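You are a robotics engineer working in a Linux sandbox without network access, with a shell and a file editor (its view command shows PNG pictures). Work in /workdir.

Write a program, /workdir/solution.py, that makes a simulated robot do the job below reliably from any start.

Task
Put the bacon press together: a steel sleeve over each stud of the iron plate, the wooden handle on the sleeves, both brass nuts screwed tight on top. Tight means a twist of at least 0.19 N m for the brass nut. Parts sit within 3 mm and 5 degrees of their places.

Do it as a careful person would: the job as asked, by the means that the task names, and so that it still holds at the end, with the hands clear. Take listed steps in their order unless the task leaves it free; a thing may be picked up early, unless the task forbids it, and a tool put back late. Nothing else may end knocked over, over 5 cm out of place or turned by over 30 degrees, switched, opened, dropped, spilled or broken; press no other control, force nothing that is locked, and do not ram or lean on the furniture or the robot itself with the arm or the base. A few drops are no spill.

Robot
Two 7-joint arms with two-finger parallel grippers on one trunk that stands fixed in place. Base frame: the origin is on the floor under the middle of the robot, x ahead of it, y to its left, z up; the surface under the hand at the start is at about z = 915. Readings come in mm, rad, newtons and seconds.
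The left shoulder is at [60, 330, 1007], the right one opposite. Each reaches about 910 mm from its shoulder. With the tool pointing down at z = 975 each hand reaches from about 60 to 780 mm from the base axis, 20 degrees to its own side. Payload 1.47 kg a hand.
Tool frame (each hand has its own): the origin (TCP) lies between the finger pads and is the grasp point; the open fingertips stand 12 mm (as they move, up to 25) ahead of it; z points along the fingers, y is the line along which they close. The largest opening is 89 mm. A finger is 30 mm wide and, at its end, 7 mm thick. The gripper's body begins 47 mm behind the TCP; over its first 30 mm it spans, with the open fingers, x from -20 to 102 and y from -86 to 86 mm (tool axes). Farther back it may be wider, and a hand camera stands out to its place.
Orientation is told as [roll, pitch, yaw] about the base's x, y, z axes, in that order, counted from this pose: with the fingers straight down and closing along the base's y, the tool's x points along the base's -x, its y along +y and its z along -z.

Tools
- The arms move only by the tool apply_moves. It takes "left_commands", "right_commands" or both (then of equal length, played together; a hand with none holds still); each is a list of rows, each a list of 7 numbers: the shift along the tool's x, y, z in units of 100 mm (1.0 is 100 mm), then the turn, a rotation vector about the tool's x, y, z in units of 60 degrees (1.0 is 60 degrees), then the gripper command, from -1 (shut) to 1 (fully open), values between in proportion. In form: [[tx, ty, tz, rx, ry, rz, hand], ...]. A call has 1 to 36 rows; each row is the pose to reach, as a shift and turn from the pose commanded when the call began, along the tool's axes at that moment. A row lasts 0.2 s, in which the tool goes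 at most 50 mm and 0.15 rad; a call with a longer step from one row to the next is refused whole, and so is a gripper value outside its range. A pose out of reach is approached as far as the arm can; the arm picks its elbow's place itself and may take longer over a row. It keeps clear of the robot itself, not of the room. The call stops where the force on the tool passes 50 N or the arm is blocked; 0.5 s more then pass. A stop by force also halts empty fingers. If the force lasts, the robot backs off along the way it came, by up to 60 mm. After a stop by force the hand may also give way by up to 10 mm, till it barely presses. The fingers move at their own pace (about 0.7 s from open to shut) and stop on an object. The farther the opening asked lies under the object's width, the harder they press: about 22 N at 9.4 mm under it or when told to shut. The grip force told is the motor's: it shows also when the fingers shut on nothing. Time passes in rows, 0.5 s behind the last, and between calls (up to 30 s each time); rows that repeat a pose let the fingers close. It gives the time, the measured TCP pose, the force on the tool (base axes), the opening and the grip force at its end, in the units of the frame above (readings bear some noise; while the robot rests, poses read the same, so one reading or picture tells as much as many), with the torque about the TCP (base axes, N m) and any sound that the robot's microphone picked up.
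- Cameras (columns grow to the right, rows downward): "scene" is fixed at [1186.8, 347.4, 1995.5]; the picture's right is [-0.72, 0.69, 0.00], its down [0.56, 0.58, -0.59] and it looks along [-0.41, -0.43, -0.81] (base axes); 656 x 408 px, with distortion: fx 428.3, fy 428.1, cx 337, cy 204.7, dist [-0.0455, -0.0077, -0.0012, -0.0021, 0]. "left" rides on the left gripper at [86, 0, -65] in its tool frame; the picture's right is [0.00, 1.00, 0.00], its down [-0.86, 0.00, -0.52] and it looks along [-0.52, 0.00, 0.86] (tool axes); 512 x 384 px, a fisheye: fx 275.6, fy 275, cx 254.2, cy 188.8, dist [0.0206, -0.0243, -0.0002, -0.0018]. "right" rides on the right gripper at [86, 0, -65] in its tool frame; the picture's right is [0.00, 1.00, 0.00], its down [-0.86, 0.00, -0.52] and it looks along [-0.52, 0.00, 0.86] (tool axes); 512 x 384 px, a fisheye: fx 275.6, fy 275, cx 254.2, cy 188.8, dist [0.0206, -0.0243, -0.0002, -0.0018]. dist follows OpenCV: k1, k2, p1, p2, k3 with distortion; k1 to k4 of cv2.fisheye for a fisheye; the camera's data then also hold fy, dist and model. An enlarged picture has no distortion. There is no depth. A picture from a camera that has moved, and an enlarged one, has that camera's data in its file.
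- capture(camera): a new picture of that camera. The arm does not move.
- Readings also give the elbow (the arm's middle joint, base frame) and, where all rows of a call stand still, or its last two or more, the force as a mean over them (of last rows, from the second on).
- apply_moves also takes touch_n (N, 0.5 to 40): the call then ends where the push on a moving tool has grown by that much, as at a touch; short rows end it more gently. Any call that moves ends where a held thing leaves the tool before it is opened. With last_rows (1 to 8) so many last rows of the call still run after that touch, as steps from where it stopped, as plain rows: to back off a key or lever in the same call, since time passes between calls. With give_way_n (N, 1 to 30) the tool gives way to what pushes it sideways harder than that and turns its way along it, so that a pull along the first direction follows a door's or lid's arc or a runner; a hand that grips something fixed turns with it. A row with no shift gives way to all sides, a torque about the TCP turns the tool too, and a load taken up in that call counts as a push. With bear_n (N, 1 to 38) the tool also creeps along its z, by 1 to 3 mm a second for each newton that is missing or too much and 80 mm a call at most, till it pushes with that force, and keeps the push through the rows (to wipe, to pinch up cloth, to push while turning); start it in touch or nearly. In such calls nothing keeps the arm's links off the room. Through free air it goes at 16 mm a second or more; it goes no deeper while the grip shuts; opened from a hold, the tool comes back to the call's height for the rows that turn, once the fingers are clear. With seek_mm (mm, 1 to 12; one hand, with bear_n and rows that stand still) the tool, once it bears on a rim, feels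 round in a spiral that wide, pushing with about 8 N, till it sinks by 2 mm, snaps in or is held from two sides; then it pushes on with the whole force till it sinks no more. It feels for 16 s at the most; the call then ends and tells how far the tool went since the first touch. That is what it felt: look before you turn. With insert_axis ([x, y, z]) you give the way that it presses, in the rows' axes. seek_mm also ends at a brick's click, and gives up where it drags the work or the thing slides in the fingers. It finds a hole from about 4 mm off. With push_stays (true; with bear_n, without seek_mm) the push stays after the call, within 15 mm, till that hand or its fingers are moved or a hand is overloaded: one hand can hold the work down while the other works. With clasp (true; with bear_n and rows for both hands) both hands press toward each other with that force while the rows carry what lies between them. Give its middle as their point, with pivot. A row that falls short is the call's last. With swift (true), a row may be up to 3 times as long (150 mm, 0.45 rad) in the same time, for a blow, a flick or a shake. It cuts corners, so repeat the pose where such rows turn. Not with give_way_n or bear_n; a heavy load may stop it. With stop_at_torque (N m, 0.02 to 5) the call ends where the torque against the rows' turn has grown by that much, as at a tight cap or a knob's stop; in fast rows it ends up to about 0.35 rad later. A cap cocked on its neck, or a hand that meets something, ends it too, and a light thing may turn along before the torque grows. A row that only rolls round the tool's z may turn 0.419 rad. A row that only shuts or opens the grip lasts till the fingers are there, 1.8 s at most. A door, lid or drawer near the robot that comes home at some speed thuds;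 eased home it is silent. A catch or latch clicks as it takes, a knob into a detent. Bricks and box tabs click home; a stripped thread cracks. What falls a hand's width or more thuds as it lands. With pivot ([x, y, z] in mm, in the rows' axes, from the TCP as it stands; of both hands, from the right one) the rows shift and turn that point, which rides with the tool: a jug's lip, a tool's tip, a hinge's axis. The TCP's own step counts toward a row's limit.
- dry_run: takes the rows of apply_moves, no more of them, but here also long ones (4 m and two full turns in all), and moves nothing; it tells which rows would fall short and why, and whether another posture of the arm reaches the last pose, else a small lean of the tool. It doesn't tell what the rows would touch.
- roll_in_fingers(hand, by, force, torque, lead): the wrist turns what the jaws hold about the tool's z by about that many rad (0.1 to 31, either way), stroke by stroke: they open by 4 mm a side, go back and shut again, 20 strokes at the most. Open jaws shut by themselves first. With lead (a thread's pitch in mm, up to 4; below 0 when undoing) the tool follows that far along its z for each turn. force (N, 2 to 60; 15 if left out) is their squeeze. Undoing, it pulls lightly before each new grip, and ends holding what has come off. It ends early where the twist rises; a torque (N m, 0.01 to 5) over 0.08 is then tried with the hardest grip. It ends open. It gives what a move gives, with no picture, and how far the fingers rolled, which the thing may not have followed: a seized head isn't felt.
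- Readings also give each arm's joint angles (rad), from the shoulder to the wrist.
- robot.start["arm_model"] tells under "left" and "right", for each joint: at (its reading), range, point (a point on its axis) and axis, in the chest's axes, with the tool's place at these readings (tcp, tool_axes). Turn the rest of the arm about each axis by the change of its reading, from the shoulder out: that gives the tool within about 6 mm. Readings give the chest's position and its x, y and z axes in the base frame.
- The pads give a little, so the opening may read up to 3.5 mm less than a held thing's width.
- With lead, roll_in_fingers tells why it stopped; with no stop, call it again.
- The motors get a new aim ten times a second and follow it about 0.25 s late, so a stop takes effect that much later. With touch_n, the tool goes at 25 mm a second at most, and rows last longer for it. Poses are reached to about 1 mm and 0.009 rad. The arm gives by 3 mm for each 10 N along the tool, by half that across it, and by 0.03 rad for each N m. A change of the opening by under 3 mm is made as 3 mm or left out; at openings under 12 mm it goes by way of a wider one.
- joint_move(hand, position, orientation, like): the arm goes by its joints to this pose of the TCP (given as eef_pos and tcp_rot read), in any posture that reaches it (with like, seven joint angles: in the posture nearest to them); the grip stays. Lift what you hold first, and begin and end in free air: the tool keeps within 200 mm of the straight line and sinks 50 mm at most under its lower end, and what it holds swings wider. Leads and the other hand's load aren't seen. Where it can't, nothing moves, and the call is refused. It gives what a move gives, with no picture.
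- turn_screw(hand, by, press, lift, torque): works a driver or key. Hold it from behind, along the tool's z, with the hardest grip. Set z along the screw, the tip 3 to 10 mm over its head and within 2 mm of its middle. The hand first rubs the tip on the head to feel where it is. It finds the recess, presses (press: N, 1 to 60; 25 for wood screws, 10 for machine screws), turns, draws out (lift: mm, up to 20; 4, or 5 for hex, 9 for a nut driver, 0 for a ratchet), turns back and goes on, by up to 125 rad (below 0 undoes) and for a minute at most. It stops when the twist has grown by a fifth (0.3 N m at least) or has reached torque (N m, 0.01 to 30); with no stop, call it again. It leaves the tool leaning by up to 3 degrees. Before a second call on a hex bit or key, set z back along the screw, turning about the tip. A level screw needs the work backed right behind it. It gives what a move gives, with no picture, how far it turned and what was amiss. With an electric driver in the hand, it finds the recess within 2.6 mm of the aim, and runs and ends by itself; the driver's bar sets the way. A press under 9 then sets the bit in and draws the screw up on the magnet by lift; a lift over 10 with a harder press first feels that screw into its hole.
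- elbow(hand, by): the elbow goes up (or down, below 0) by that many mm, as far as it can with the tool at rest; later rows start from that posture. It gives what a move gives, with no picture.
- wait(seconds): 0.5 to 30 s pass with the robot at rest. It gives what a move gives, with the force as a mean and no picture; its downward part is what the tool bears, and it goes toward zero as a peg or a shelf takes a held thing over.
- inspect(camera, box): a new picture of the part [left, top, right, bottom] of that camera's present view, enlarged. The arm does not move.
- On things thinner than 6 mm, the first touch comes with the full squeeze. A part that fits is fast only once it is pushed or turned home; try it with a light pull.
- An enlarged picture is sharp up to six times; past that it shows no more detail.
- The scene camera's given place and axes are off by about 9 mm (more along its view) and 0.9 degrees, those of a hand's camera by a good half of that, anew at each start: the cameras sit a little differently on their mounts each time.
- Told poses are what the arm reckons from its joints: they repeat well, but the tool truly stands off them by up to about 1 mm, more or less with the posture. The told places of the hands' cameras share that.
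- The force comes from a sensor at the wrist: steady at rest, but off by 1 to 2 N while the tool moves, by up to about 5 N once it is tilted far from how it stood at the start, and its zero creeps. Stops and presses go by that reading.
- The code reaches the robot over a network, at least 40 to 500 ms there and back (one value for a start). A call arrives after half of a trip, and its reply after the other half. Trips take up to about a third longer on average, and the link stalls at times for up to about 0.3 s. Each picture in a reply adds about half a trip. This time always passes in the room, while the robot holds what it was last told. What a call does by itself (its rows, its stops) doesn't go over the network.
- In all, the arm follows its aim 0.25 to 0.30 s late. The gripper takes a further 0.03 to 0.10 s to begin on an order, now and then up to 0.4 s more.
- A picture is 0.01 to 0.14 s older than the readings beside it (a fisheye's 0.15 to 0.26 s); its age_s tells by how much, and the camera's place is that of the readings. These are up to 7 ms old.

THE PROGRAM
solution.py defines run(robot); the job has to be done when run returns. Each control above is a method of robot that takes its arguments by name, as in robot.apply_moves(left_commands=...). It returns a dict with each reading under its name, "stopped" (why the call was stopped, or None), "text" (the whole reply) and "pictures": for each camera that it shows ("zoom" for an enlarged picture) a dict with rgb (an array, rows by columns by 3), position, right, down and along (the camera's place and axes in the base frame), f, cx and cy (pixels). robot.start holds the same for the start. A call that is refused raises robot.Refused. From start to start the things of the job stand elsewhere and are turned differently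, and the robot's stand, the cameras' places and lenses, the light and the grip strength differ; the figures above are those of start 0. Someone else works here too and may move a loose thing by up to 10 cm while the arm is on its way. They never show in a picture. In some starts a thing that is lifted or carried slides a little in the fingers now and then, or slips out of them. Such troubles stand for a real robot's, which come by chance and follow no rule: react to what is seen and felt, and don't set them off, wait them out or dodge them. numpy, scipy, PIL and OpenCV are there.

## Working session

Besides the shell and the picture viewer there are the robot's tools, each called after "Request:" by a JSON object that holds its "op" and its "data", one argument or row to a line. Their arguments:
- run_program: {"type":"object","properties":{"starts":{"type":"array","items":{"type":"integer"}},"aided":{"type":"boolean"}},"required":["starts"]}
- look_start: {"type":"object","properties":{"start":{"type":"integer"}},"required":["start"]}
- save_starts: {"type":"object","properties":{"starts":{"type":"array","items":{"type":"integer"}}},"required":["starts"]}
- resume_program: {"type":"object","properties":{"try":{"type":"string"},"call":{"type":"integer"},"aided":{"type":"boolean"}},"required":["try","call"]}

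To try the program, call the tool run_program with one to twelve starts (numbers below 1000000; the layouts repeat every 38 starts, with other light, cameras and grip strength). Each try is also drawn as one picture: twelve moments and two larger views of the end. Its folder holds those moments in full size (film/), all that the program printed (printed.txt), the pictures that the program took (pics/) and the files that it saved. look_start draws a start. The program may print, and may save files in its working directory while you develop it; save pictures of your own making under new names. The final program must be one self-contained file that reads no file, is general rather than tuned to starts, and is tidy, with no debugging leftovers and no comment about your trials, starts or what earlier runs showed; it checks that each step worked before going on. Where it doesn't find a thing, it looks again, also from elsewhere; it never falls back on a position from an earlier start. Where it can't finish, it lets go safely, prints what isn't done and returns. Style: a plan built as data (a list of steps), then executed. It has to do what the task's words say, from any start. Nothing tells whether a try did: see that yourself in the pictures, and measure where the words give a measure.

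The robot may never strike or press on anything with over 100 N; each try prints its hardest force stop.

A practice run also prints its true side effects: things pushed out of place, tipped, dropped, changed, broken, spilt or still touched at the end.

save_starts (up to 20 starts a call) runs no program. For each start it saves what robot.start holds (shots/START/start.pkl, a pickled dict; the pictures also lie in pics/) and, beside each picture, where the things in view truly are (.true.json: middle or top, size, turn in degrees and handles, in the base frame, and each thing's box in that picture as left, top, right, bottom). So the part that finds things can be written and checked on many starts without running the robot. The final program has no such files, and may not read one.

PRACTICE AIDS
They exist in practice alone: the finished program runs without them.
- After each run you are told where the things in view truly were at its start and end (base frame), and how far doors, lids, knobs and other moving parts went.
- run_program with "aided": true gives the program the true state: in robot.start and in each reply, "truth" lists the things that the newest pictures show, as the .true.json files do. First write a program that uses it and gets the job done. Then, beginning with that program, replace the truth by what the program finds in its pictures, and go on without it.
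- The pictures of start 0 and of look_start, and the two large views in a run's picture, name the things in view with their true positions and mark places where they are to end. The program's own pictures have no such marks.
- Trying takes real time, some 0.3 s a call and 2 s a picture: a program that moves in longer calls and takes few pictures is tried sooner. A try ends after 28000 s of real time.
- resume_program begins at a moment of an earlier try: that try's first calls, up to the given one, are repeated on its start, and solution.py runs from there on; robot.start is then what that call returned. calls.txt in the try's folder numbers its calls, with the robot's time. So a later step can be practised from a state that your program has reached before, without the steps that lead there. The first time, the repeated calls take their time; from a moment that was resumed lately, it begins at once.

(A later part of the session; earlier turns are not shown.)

View /tmp/m_scene0.png

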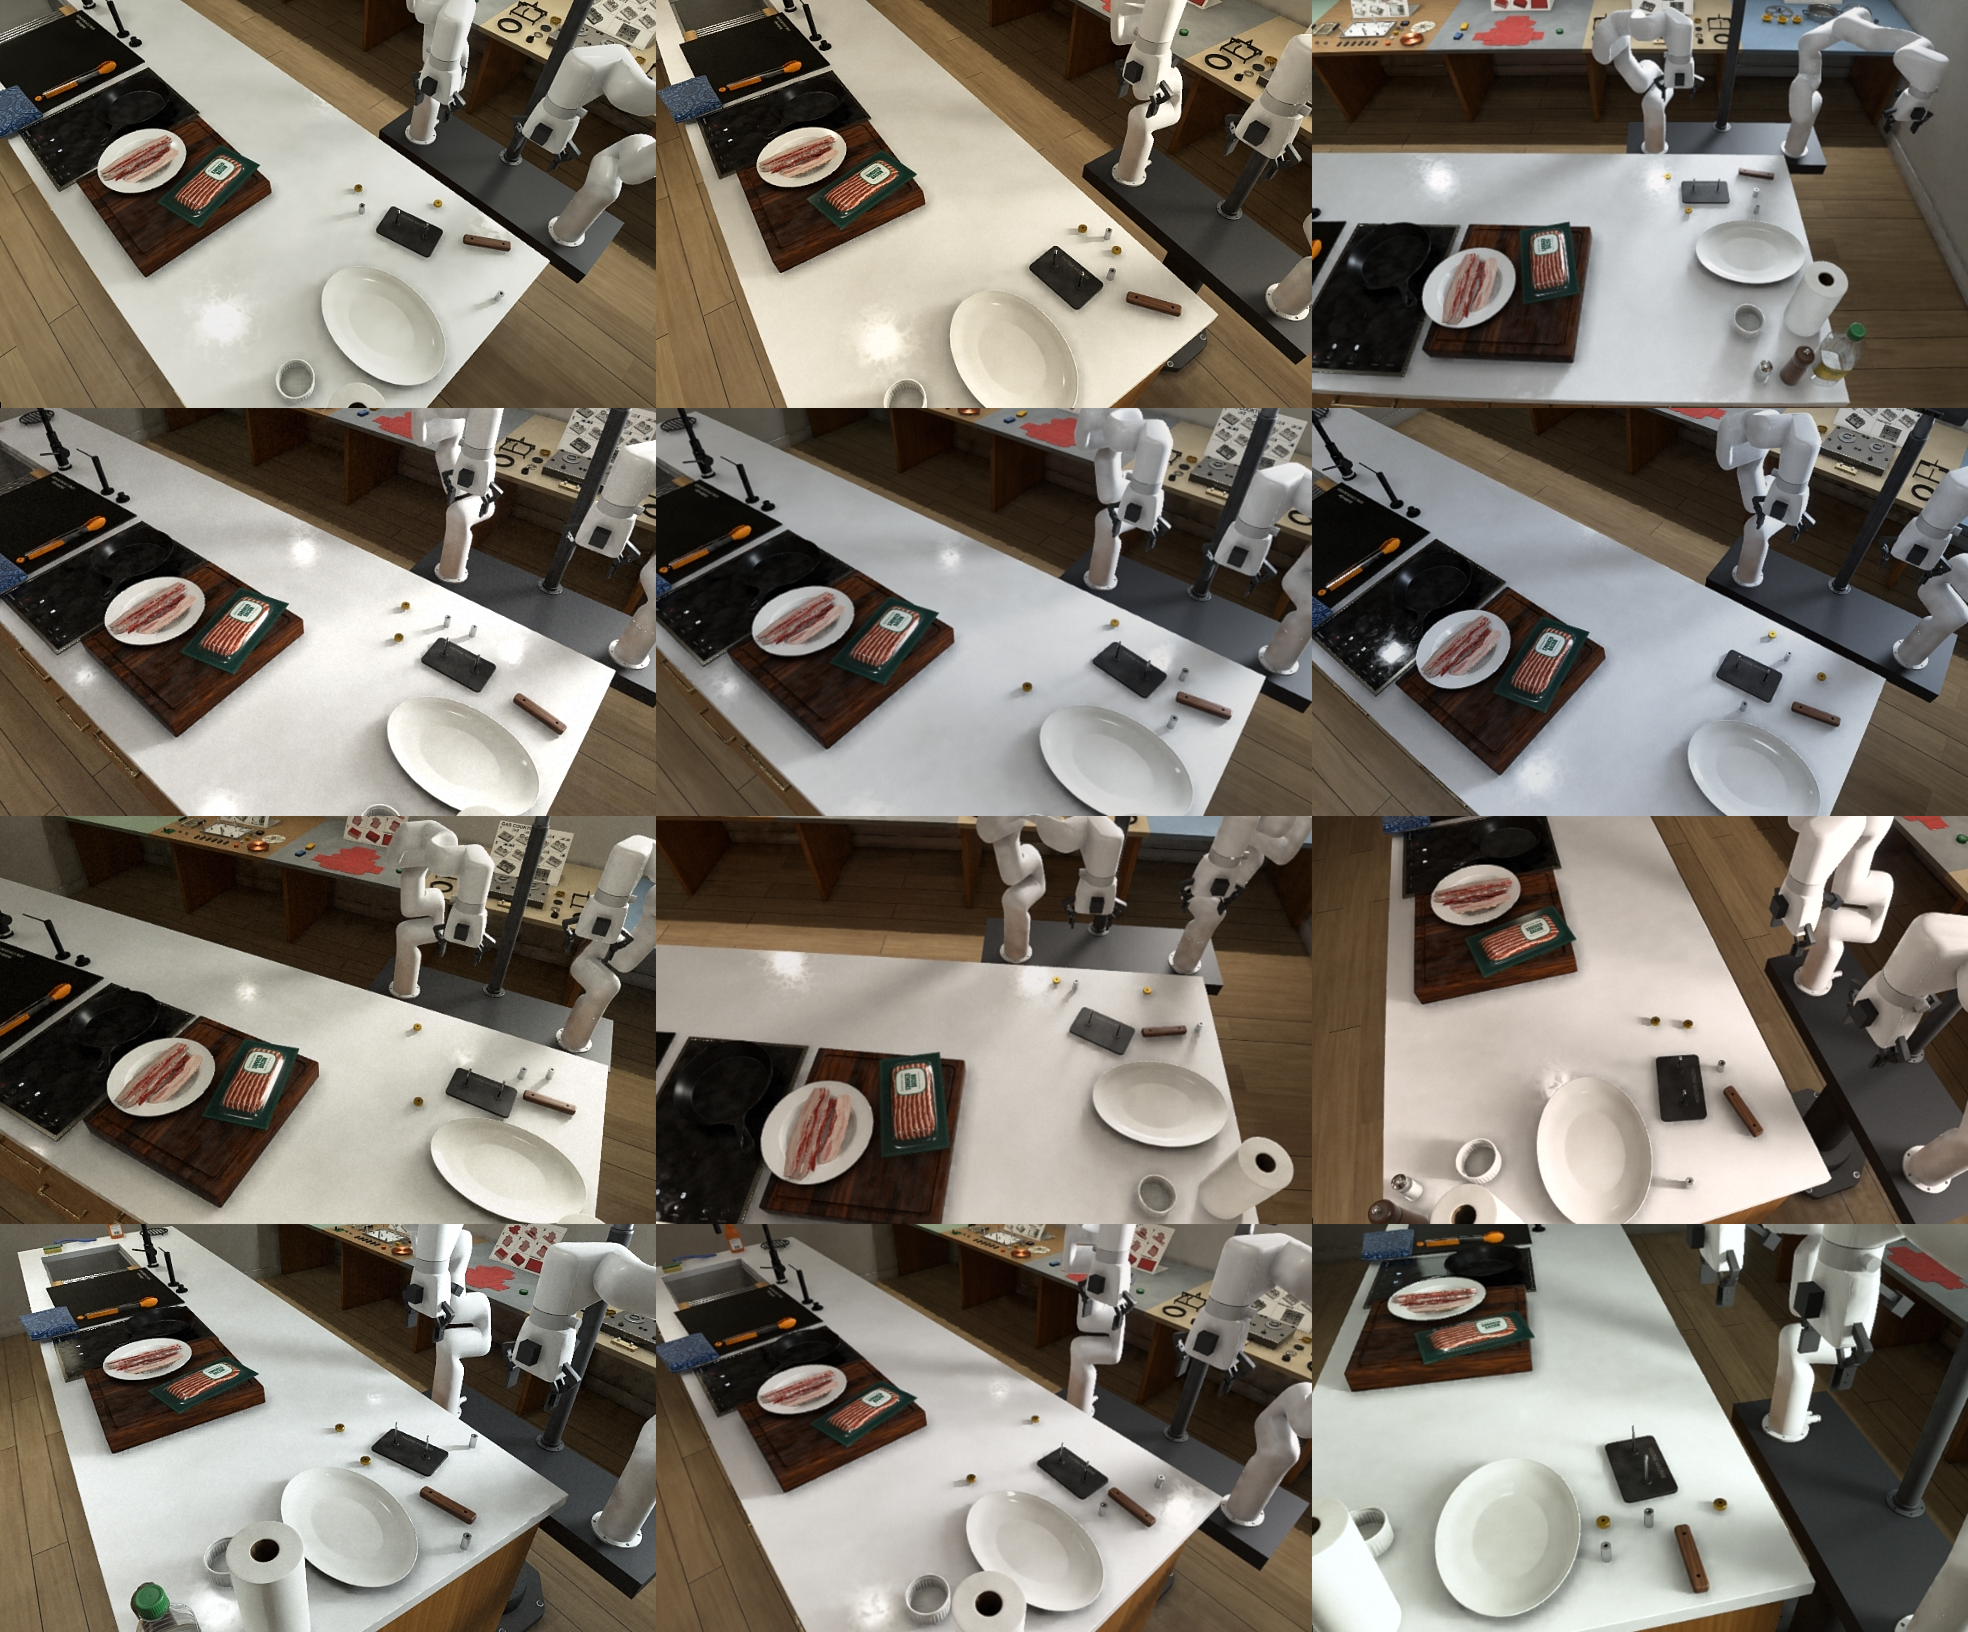

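View /tmp/m_left0.png

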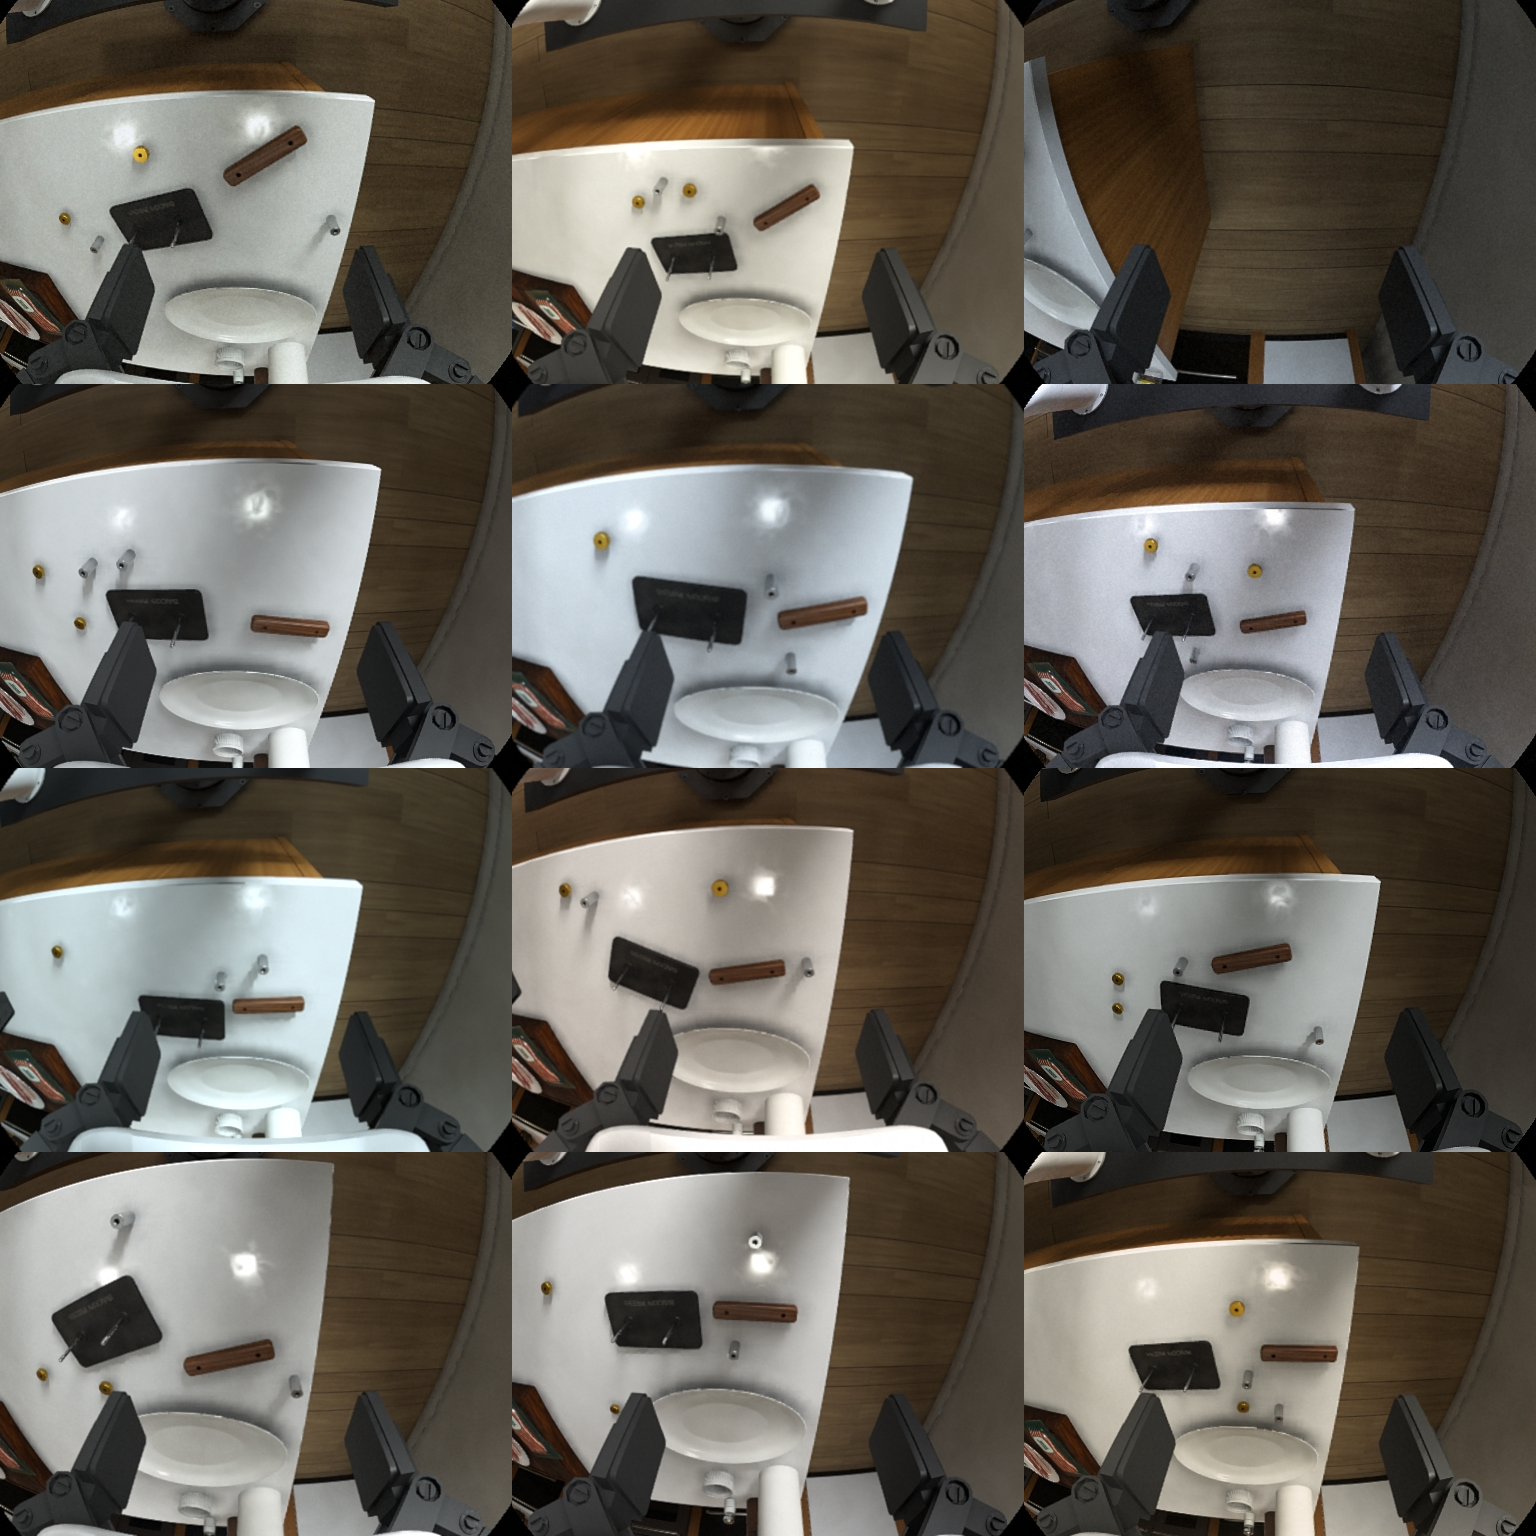

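```bash
mkdir -p /workdir/dev && cd /workdir && cat > dev/base.py <<'EOF'
import numpy as np, cv2, pickle, time
from scipy.spatial.transform import Rotation as Rot
DOWN = np.diag([-1.0, 1.0, -1.0])
def tool_axes(rpy): return Rot.from_euler('xyz', rpy).as_matrix() @ DOWN
def yawed(deg): return tool_axes([0,0,np.radians(deg)])
class Rig:
    def __init__(s, robot):
        s.robot=robot; s.last=robot.start; s.grip={'left':1.0,'right':1.0}; s.log=[]
    def pose(s,h): return np.array(s.last[h+'_eef_pos'],float), tool_axes(s.last[h+'_tcp_rot'])
    def call(s,name,**k):
        t=time.time()
        r=getattr(s.robot,name)(**k)
        if 'left_eef_pos' in r: s.last=r
        s.dt=time.time()-t
        return r
    def move(s,h,p=None,R=None,grip=None,step=40,hold=1,**k):
        p0,R0=s.pose(h)
        p=p0 if p is None else np.array(p,float); R=R0 if R is None else R
        if grip is not None: s.grip[h]=grip
        d=R0.T@(p-p0); w=Rot.from_matrix(R0.T@R).as_rotvec()
        n=int(max(1,np.ceil(np.linalg.norm(d)/step),np.ceil(np.linalg.norm(w)/0.13)))
        fr=list(np.arange(1,n+1)/n)+[1]*hold
        rows=[[*(d*f/100),*(w*f/np.radians(60)),s.grip[h]] for f in fr]
        return s.call('apply_moves',**{h+'_commands':[[float(x) for x in r] for r in rows]},**k)
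    def show(s,h,tag=''):
        r=s.last
        print(tag,'t',r['t'],r[h+'_eef_pos'],r[h+'_tcp_rot'],'F',r[h+'_ft_force'],'T',r[h+'_torque'],'w',r[h+'_grip_width'],r[h+'_finger_force'],r['stopped'],'dt %.1f'%s.dt,list(r.get('pictures',{})))
def opening(w): return 2*w/89-1
EOF
cat > dev/e1.py <<'EOF'
def run(robot):
    g=Rig(robot)
    T=robot.start['truth']; print(T)
    th=T if isinstance(T,list) else T['things']
    def get(n): return [t for t in th if t['name']==n]
    P=np.array(get('cast iron press plate')[0]['centre'])
    g.move('right',[330,-330,1200]); g.show('right'); print(g.last['text']); print([k for k in g.last])
    g.move('left',[P[0]-20,P[1],1060],yawed(15)); g.show('left')
    r=g.call('capture',camera='left'); print(r['text'],[k for k in r],g.dt)
    r=g.call('inspect',camera='left',box=[128,96,384,288]); print(r['text'],g.dt,{k:(v if k!='rgb' else v.shape) for k,v in r['pictures']['zoom'].items()})
    u=np.array([np.cos(np.radians(-75)),np.sin(np.radians(-75)),0])
    g.move('left',[P[0]-u[0]*45,P[1]-u[1]*45,1020],yawed(15)); g.show('left')
    r=g.call('inspect',camera='left',box=[190,190,320,320]); print(r['text'],g.dt,{k:(v if k!='rgb' else v.shape) for k,v in r['pictures']['zoom'].items()})
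    for n,i in [('brass nut',0),('wooden press handle',0),('steel sleeve',1)]:
        c=np.array(get(n)[i]['centre'])
        g.move('left',[c[0],c[1],1040],yawed(0)); g.show('left')
        g.move('left',[c[0],c[1],975],yawed(0)); g.show('left')
        r=g.call('inspect',camera='left',box=[170,140,340,300]); print(r['text'],g.dt)
        g.move('left',[c[0]+80,c[1],1030],yawed(0)); g.show('left')
        r=g.call('inspect',camera='left',box=[204,0,304,100]); print(r['text'],g.dt)
    print(r.get('truth'))
EOF
cat dev/base.py dev/e1.py > solution.py
```

```text
(no output)
```

Request:
{"op": "run_program", "data": {
  "starts": [0],
  "aided": true
}}

```text
start 0: the program ran to its end; ended at 25 s after 21 calls; force stops 0; side effects: none; picture: runs/004_start0/film.png
truly, at the start (base frame, mm): cast iron press plate middle [560.0, 4.0, 954.0], turned -75.0 degrees; steel sleeve middle [611.0, -143.0, 933.0], turned -43.0 degrees; steel sleeve middle [552.0, 309.0, 933.0], turned -112.0 degrees; wooden press handle middle [430.0, 188.0, 924.0], turned -55.0 degrees; brass nut middle [422.0, 1.0, 922.0], turned -161.0 degrees; brass nut middle [557.0, -210.0, 922.0], turned 96.0 degrees
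truly, at the end (base frame, mm): cast iron press plate middle [560.0, 4.0, 954.0], turned -75.0 degrees; steel sleeve middle [611.0, -143.0, 933.0], turned -43.0 degrees; steel sleeve middle [552.0, 309.0, 933.0], turned -112.0 degrees; wooden press handle middle [430.0, 188.0, 924.0], turned -55.0 degrees; brass nut middle [422.0, 1.0, 922.0], turned -161.0 degrees; brass nut middle [557.0, -210.0, 922.0], turned 96.0 degrees; serving platter middle [830.0, 140.0, 929.0], turned -90.0 degrees; kitchen roll middle [1060.0, 270.0, 1030.0], turned -90.0 degrees
 []
 t 10.2 [422.4, 1.0, 974.9] [0.002, 0.005, -0.004] F [0.2, 0.0, 0.2] T [0.01, 0.02, -0.01] w 88.8 0.1 None dt 1.2 []
2.76 times; it has an f, cx and cy of its own 1.2089362144470215
 t 12.1 [501.6, 0.4, 1031.3] [-0.005, -0.005, -0.003] F [0.1, 0.0, 0.1] T [0.01, 0.01, -0.01] w 88.8 0.0 None dt 1.6 []
3.77 times; it has an f, cx and cy of its own 1.1622154712677002
 t 14.6 [429.0, 187.8, 1039.9] [-0.002, 0.0, 0.0] F [0.2, -0.1, 0.1] T [0.02, 0.02, -0.01] w 88.8 0.1 None dt 2.0 []
 t 15.9 [430.3, 188.9, 974.9] [0.0, 0.0, 0.0] F [0.1, 0.0, -0.1] T [-0.01, 0.01, -0.01] w 88.8 0.1 None dt 1.4 []
2.76 times; it has an f, cx and cy of its own 2.138139486312866
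 t 17.9 [509.9, 187.0, 1030.6] [0.003, 0.004, 0.0] F [0.1, -0.3, 0.2] T [0.03, 0.01, -0.01] w 88.8 0.1 None dt 2.1 []
3.77 times; it has an f, cx and cy of its own 1.3807156085968018
 t 21.2 [551.8, 309.8, 1039.9] [0.002, 0.001, 0.005] F [0.2, -0.1, -0.1] T [0.02, 0.03, -0.01] w 88.8 0.1 None dt 3.2 []
 t 22.6 [551.8, 309.5, 974.6] [-0.002, -0.002, -0.005] F [0.3, -0.1, 0.1] T [0.02, 0.03, -0.01] w 88.8 0.1 None dt 2.2 []
2.76 times; it has an f, cx and cy of its own 1.3494303226470947
 t 24.5 [631.4, 308.4, 1030.2] [0.0, -0.007, 0.002] F [0.0, -0.1, 0.0] T [0.02, 0.0, -0.01] w 88.8 0.0 None dt 2.0 []
3.77 times; it has an f, cx and cy of its own 1.2267653942108154
[{'name': 'cast iron press plate', 'centre': [560.0, 4.0, 954.0], 'size': [172.0, 108.0, 77.0], 'yaw': -75.0, 'tilt': 0, 'foot_top_z': [915.0, 992.0]}, {'name': 'steel sleeve', 'centre': [611.0, -143.0, 933.0], 'size': [18.0, 18.0, 36.0], 'yaw': -43.0, 'tilt': 0, 'foot_top_z': [915.0, 951.0]}, {'name': 'steel sleeve', 'centre': [552.0, 309.0, 933.0], 'size': [18.0, 18.0, 36.0], 'yaw': -112.0, 'tilt': 0, 'foot_top_z': [915.0, 951.0]}, {'name': 'wooden press handle', 'centre': [430.0, 188.0, 924.0], 'size': [134.0, 28.0, 18.0], 'yaw': -55.0, 'tilt': 0, 'foot_top_z': [915.0, 933.0]}, {'name': 'brass nut', 'centre': [422.0, 1.0, 922.0], 'size': [26.0, 26.0, 15.0], 'yaw': -161.0, 'tilt': 0, 'foot_top_z': [915.0, 930.0]}, {'name': 'brass nut', 'centre': [557.0, -210.0, 922.0], 'size': [26.0, 26.0, 15.0], 'yaw': 96.0, 'tilt': 0, 'foot_top_z': [915.0, 930.0]}, {'name': 'serving platter', 'centre': [830.0, 140.0, 929.0], 'size': [360.0, 246.0, 28.0], 'yaw': -90.0, 'tilt': 0, 'foot_top_z': [915.0, 943.0]}, {'name': 'kitchen roll', 'centre': [1060.0, 270.0, 1030.0], 'size': [112.0, 112.0, 230.0], 'yaw': -90.0, 'tilt': 0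, 'foot_top_z': [915.0, 1145.0]}]
```

```bash
cd /workdir/runs/004_start0; ls . pics film; cat calls.txt | cut -c1-200; cut -c1-400 printed.txt | head -50; for f in pics/*zoom*.json; do cat $f; echo; done
```

```text
.:
calls.txt
film
film.png
pics
printed.txt
solution.py

film:
00_0s.png
01_0s.png
02_5s.png
03_5s.png
04_10s.png
05_10s.png
06_16s.png
07_16s.png
08_21s.png
09_21s.png
10_25s.png
11_25s.png

pics:
000_left.json
000_left.png
000_right.json
000_right.png
000_scene.json
000_scene.png
003_left.json
003_left.png
004_zoom.json
004_zoom.png
007_zoom.json
007_zoom.png
010_zoom.json
010_zoom.png
013_zoom.json
013_zoom.png
017_zoom.json
017_zoom.png
019_zoom.json
019_zoom.png
023_zoom.json
023_zoom.png
025_zoom.json
025_zoom.png
1 2.1 s apply_moves
2 4.8 s apply_moves
3 5.0 s capture
4 5.3 s inspect
5 6.8 s apply_moves
6 7.0 s inspect
7 8.9 s apply_moves
8 10.2 s apply_moves
9 10.4 s inspect
10 12.1 s apply_moves
11 12.3 s inspect
12 14.6 s apply_moves
13 15.9 s apply_moves
14 16.1 s inspect
15 17.9 s apply_moves
16 18.2 s inspect
17 21.2 s apply_moves
18 22.6 s apply_moves
19 22.8 s inspect
20 24.5 s apply_moves
21 24.7 s inspect
[{'name': 'cast iron press plate', 'centre': [560.0, 4.0, 954.0], 'size': [172.0, 108.0, 77.0], 'yaw': -75.0, 'tilt': 0, 'foot_top_z': [915.0, 992.0]}, {'name': 'steel sleeve', 'centre': [611.0, -143.0, 933.0], 'size': [18.0, 18.0, 36.0], 'yaw': -43.0, 'tilt': 0, 'foot_top_z': [915.0, 951.0]}, {'name': 'steel sleeve', 'centre': [552.0, 309.0, 933.0], 'size': [18.0, 18.0, 36.0], 'yaw': -112.0, 'til
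 t 2.1 [329.6, -329.9, 1199.6] [0.0, 0.002, 0.0] F [0.1, 0.1, 0.1] T [0.0, 0.0, 0.0] w 88.8 0.0 None dt 1.9 []
t: 2.1
left_eef_pos: [351.6, 172.5, 1224.2]
left_tcp_rot: [0.002, -0.002, 0.002]
left_ft_force: [-0.1, 0.1, -0.2]
left_torque: [-0.01, -0.01, 0.0]
left_grip_width: 88.8
left_finger_force: 0.1
left_joint angles: [1.272, -0.429, -0.506, 1.628, -0.215, 1.887, -2.403]
left_elbow: [61.1, 414.0, 1292.9]
right_eef_pos: [329.6, -329.9, 1199.6]
right_tcp_rot: [0.0, 0.002, 0.0]
right_ft_force: [0.1, 0.1, 0.1]
right_torque: [0.0, 0.0, 0.0]
right_grip_width: 88.8
right_finger_force: 0.0
right_joint angles: [0.846, -0.691, -0.435, 1.864, -0.288, 1.909, -2.737]
right_elbow: [-22.9, -457.0, 1262.9]
right joints allow a turn about the tool's z of: [6.283, -1.396]
chest position: [-0.1, -0.1, 1006.9]
chest axes: [[1.0, -0.0001, 0.0], [0.0001, 1.0, 0.0], [0.0, 0.0, 1.0]]
['stopped', 'text', 't', 'left_eef_pos', 'left_tcp_rot', 'left_ft_force', 'left_torque', 'left_grip_width', 'left_finger_force', 'left_joint angles', 'left_elbow', 'right_eef_pos', 'right_tcp_rot', 'right_ft_force', 'right_torque', 'right_grip_width', 'right_finger_force', 'right_joint angles', 'right_elbow', "right joints allow a turn about the tool's z of", 'chest position', 'chest axes', 'truth
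 t 4.8 [540.2, 3.6, 1059.8] [-0.002, -0.002, 0.258] F [0.1, 0.0, 0.1] T [0.0, 0.01, 0.0] w 88.8 0.0 None dt 2.6 []
taken ['stopped', 'text', 'taken', 'truth', 'pictures'] 1.6819465160369873
1.77 times; it has an f, cx and cy of its own 1.3563709259033203 {'position': array([ 456.4,  -19.7, 1124.4]), 'right': array([-0.2545,  0.967 , -0.0028]), 'down': array([0.8265, 0.2191, 0.5186]), 'along': array([ 0.5022,  0.1297, -0.855 ]), 'f': 488.9, 'cx': 251.5, 'cy': 248.8, 'age_s': 0.18, 'rgb': (512, 512, 3)}
 t 6.8 [547.2, 48.0, 1020.1] [0.005, 0.004, 0.265] F [0.0, 0.1, 0.0] T [-0.01, 0.0, 0.0] w 88.8 0.0 None dt 1.7 []
3.56 times; it has an f, cx and cy of its own 1.2160985469818115 {'position': array([ 464.2,   23.5, 1085.1]), 'right': array([-0.2604,  0.9655,  0.0047]), 'down': array([0.8283, 0.2208, 0.5148]), 'along': array([ 0.4961,  0.1379, -0.8572]), 'f': 981.7, 'cx': 252.5, 'cy': -4.4, 'age_s': 0.18, 'rgb': (512, 512, 3)}
 t 8.9 [422.4, 1.0, 1039.7] [-0.004, -0.002, 0.004] F [-0.1, 0.0, -0.2] T [0.0, -0.01, -0.01] w 88.8 0.1 None dt 1.6 []
 t 10.2 [422.4, 1.0, 974.9] [0.002, 0.005, -0.004] F [0.2, 0.0, 0.2] T [0.01, 0.02, -0.01] w 88.8 0.1 None dt 1.2 []
2.76 times; it has an f, cx and cy of its own 1.2089362144470215
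 t 12.1 [501.6, 0.4, 1031.3] [-0.005, -0.005, -0.003] F [0.1, 0.0, 0.1] T [0.01, 0.01, -0.01] w 88.8 0.0 None dt 1.6 []
3.77 times; it has an f, cx and cy of its own 1.1622154712677002
 t 14.6 [429.0, 187.8, 1039.9] [-0.002, 0.0, 0.0] F [0.2, -0.1, 0.1] T [0.02, 0.02, -0.01] w 88.8 0.1 None dt 2.0 []
 t 15.9 [430.3, 188.9, 974.9] [0.0, 0.0, 0.0] F [0.1, 0.0, -0.1] T [-0.01, 0.01, -0.01] w 88.8 0.1 None dt 1.4 []
2.76 times; it has an f, cx and cy of its own 2.138139486312866
 t 17.9 [509.9, 187.0, 1030.6] [0.003, 0.004, 0.0] F [0.1, -0.3, 0.2] T [0.03, 0.01, -0.01] w 88.8 0.1 None dt 2.1 []
3.77 times; it has an f, cx and cy of its own 1.3807156085968018
 t 21.2 [551.8, 309.8, 1039.9] [0.002, 0.001, 0.005] F [0.2, -0.1, -0.1] T [0.02, 0.03, -0.01] w 88.8 0.1 None dt 3.2 []
 t 22.6 [551.8, 309.5, 974.6] [-0.002, -0.002, -0.005] F [0.3, -0.1, 0.1] T [0.02, 0.03, -0.01] w 88.8 0.1 None dt 2.2 []
2.76 times; it has an f, cx and cy of its own 1.3494303226470947
 t 24.5 [631.4, 308.4, 1030.2] [0.0, -0.007, 0.002] F [0.0, -0.1, 0.0] T [0.02, 0.0, -0.01] w 88.8 0.0 None dt 2.0 []
3.77 times; it has an f, cx and cy of its own 1.2267653942108154
[{'name': 'cast iron press plate', 'centre': [560.0, 4.0, 954.0], 'size': [172.0, 108.0, 77.0], 'yaw': -75.0, 'tilt': 0, 'foot_top_z': [915.0, 992.0]}, {'name': 'steel sleeve', 'centre': [611.0, -143.0, 933.0], 'size': [18.0, 18.0, 36.0], 'yaw': -43.0, 'tilt': 0, 'foot_top_z': [915.0, 951.0]}, {'name': 'steel sleeve', 'centre': [552.0, 309.0, 933.0], 'size': [18.0, 18.0, 36.0], 'yaw': -112.0, 'til
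{"position": [456.4, -19.7, 1124.4], "right": [-0.2545, 0.967, -0.0028], "down": [0.8265, 0.2191, 0.5186], "along": [0.5022, 0.1297, -0.855], "f": 488.9, "cx": 251.5, "cy": 248.8, "age_s": 0.18}
{"position": [464.2, 23.5, 1085.1], "right": [-0.2604, 0.9655, 0.0047], "down": [0.8283, 0.2208, 0.5148], "along": [0.4961, 0.1379, -0.8572], "f": 981.7, "cx": 252.5, "cy": -4.4, "age_s": 0.18}
{"position": [336.1, -0.1, 1039.8], "right": [0.0052, 1.0, 0.0003], "down": [0.8576, -0.0046, 0.5143], "along": [0.5143, -0.0025, -0.8576], "f": 760.8, "cx": 253.1, "cy": 158.1, "age_s": 0.171}
{"position": [414.4, -0.5, 1095.1], "right": [0.004, 1.0, -0.006], "down": [0.8532, -0.0002, 0.5216], "along": [0.5216, -0.0072, -0.8531], "f": 1039.8, "cx": 256.7, "cy": 859.0, "age_s": 0.171}
{"position": [343.8, 187.3, 1039.8], "right": [0.0007, 1.0, -0.0008], "down": [0.8553, -0.0002, 0.5182], "along": [0.5182, -0.0011, -0.8553], "f": 760.8, "cx": 253.1, "cy": 158.1, "age_s": 0.195}
{"position": [423.8, 185.9, 1095.0], "right": [0.0003, 1.0, 0.0033], "down": [0.8572, -0.0019, 0.515], "along": [0.515, 0.0027, -0.8572], "f": 1039.8, "cx": 256.7, "cy": 859.0, "age_s": 0.198}
{"position": [465.4, 307.9, 1039.5], "right": [0.0066, 1.0, -0.0026], "down": [0.854, -0.0044, 0.5202], "along": [0.5202, -0.0056, -0.854], "f": 760.8, "cx": 253.1, "cy": 158.1, "age_s": 0.193}
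{"position": [544.8, 307.1, 1094.9], "right": [-0.001, 1.0, 0.0001], "down": [0.8514, 0.0008, 0.5245], "along": [0.5245, 0.0007, -0.8514], "f": 1039.8, "cx": 256.7, "cy": 859.0, "age_s": 0.193}
```

```bash
cd /workdir && cat > dev/montage.py <<'EOF'
import sys
from PIL import Image, ImageDraw
out=sys.argv[1]; cols=int(sys.argv[2]); fs=sys.argv[3:]
ims=[Image.open(f).convert('RGB') for f in fs]
w=max(i.size[0] for i in ims); h=max(i.size[1] for i in ims)
M=Image.new('RGB',(w*cols,h*((len(ims)+cols-1)//cols)))
for i,im in enumerate(ims):
    ImageDraw.Draw(im).text((3,3),fs[i].split('/')[-1],fill=(255,0,255))
    M.paste(im,((i%cols)*w,(i//cols)*h))
M.save(out)
EOF
python3 dev/montage.py /tmp/a.png 3 runs/004_start0/pics/003_left.png runs/004_start0/pics/*zoom.png
```

```text
(no output)
```

View /tmp/a.png

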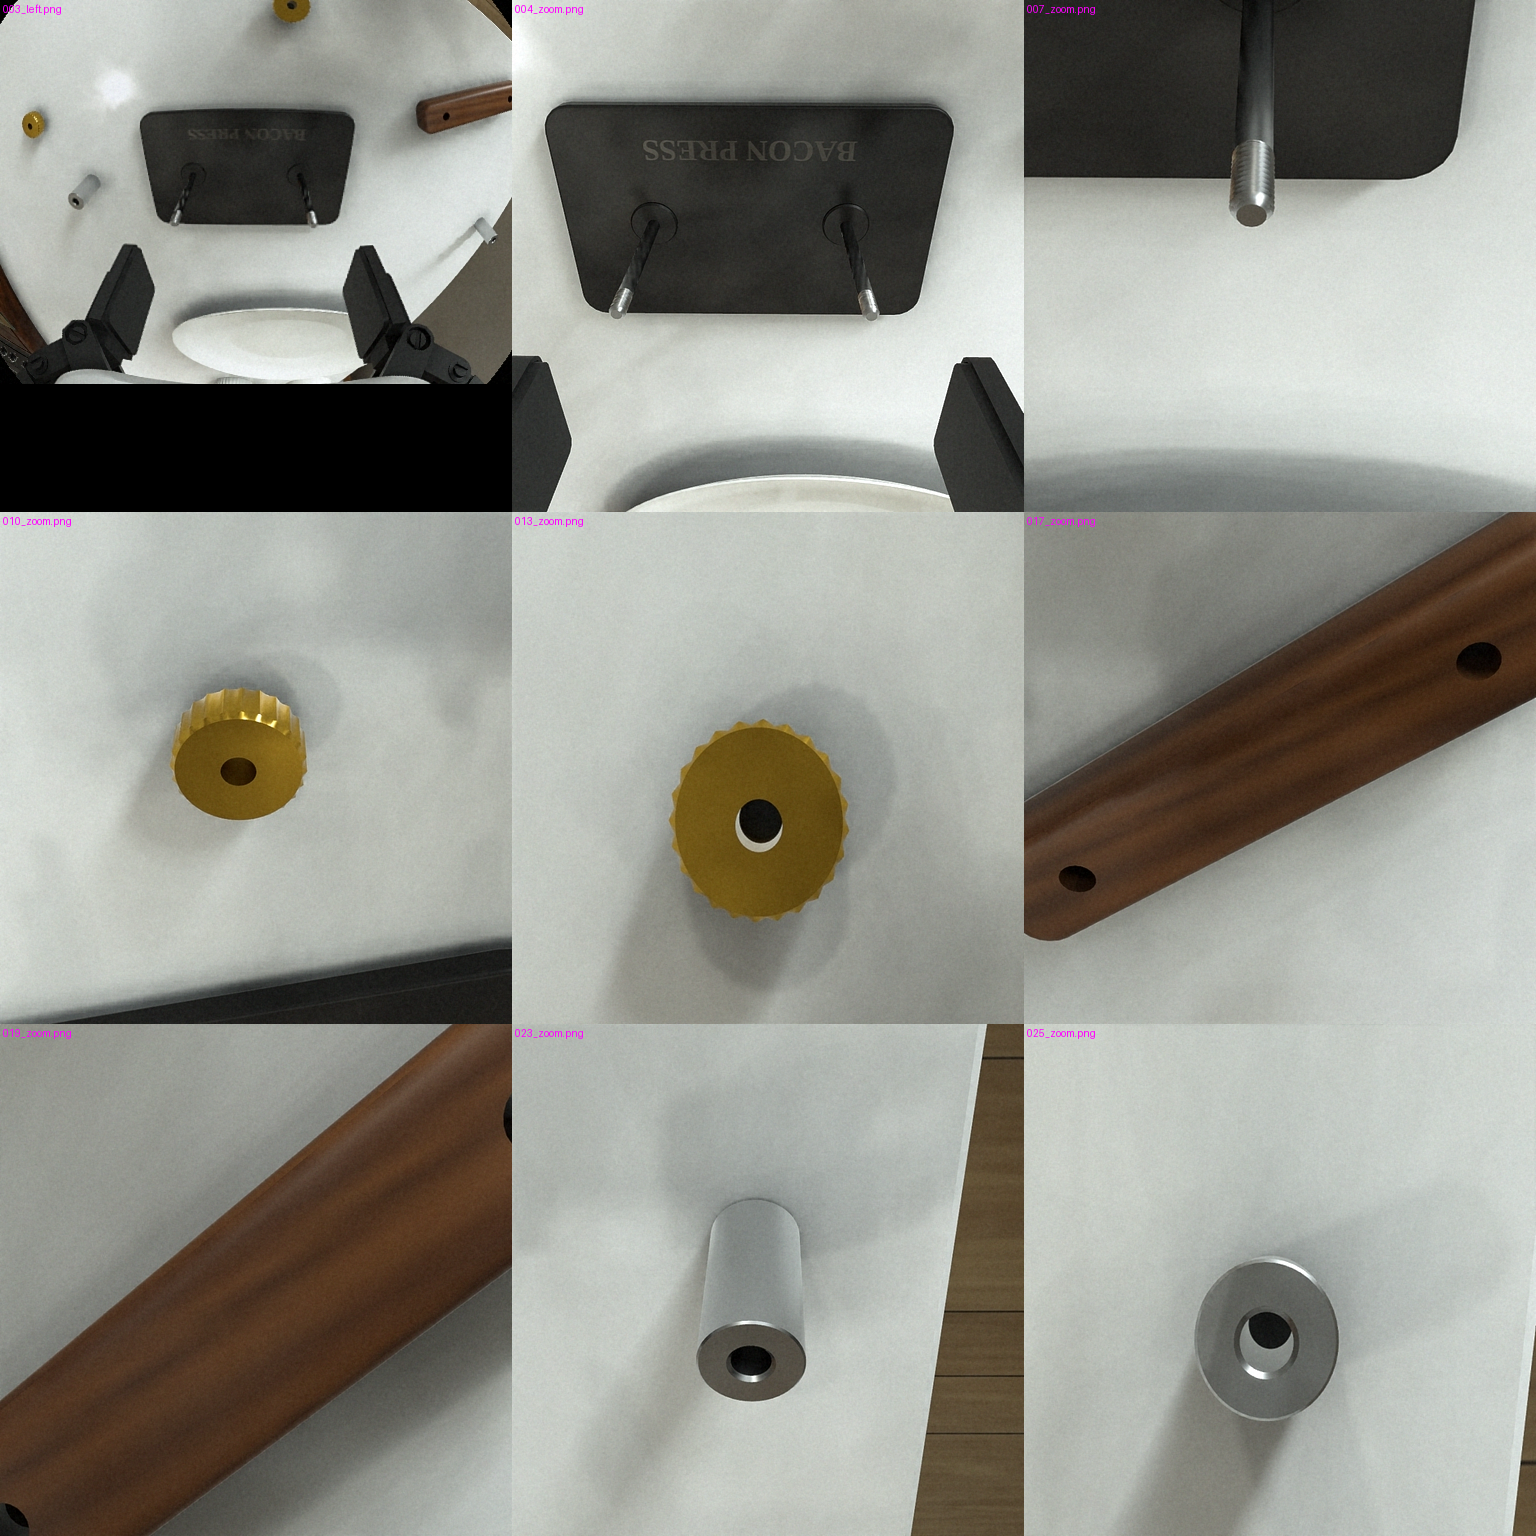

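```bash
cd /workdir && cat > dev/cam.py <<'EOF'
import numpy as np, cv2, json
from PIL import Image
def load(path):
    d=json.load(open(path.replace('.png','.json'))); d['rgb']=np.array(Image.open(path).convert('RGB')); return d
def project(p,X):
    R=np.array([p['right'],p['down'],p['along']]); Y=(np.asarray(X,float)-p['position'])@R.T
    x,y,z=Y[...,0],Y[...,1],Y[...,2]
    m=p.get('model')
    if m=='fisheye':
        r=np.hypot(x,y)+1e-9; th=np.arctan2(r,z); k=p['dist']; t2=th*th
        s=th*(1+t2*(k[0]+t2*(k[1]+t2*(k[2]+t2*k[3]))))/r; a,b=x*s,y*s
    elif m=='radial':
        a,b=x/z,y/z; k=p['dist']; r2=a*a+b*b; s=1+r2*(k[0]+r2*(k[1]+r2*k[4]))
        a,b=a*s+2*k[2]*a*b+k[3]*(r2+2*a*a), b*s+k[2]*(r2+2*b*b)+2*k[3]*a*b
    else: a,b=x/z,y/z
    return np.stack([p['cx']+p['f']*a,p['cy']+p.get('fy',p['f'])*b],-1)
def rect(p,c,z,half,res):
    g=np.arange(-half,half,res)
    X=np.stack([c[0]+g[:,None]+0*g[None],c[1]+g[None]+0*g[:,None],z+0*g[:,None]+0*g[None]],-1)
    uv=project(p,X).astype(np.float32)
    return cv2.remap(p['rgb'],uv[...,0],uv[...,1],cv2.INTER_CUBIC)
def grid(im,res,step):
    im=im.copy(); n=im.shape[0]
    for k in np.arange(-200,200,step):
        i=int(round(n/2+k/res))
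        if 0<=i<n:
            im[i,::4]=(255,0,0) if k==0 else (0,160,255); im[::4,i]=(255,0,0) if k==0 else (0,160,255)
    return im
EOF
cat > /tmp/t.py <<'EOF'
import sys; sys.path.insert(0,'dev')
from cam import *
d='runs/004_start0/pics/'
ims=[]
for f,c,z,half in [('010',(422,1),930,20),('013',(422,1),930,20),('023',(552,309),951,20),('025',(552,309),951,20),('017',(430,188),933,75),('004',(560,4),923,110),('004',(560,4),992,75),('007',(548.4,47.5),992,20)]:
    p=load(d+f+'_zoom.png'); res=2*half/600
    im=rect(p,c,z,half,res)[:600,:600]
    im=(255*(im/255.)**0.6).astype(np.uint8)
    ims.append(grid(im,res,5 if half<30 else 20))
Image.fromarray(np.vstack([np.hstack(ims[:3]),np.hstack(ims[3:6]),np.hstack(ims[6:]+ims[:1])])).save('/tmp/a.png')
EOF
python3 /tmp/t.py
```

```text
(no output)
```

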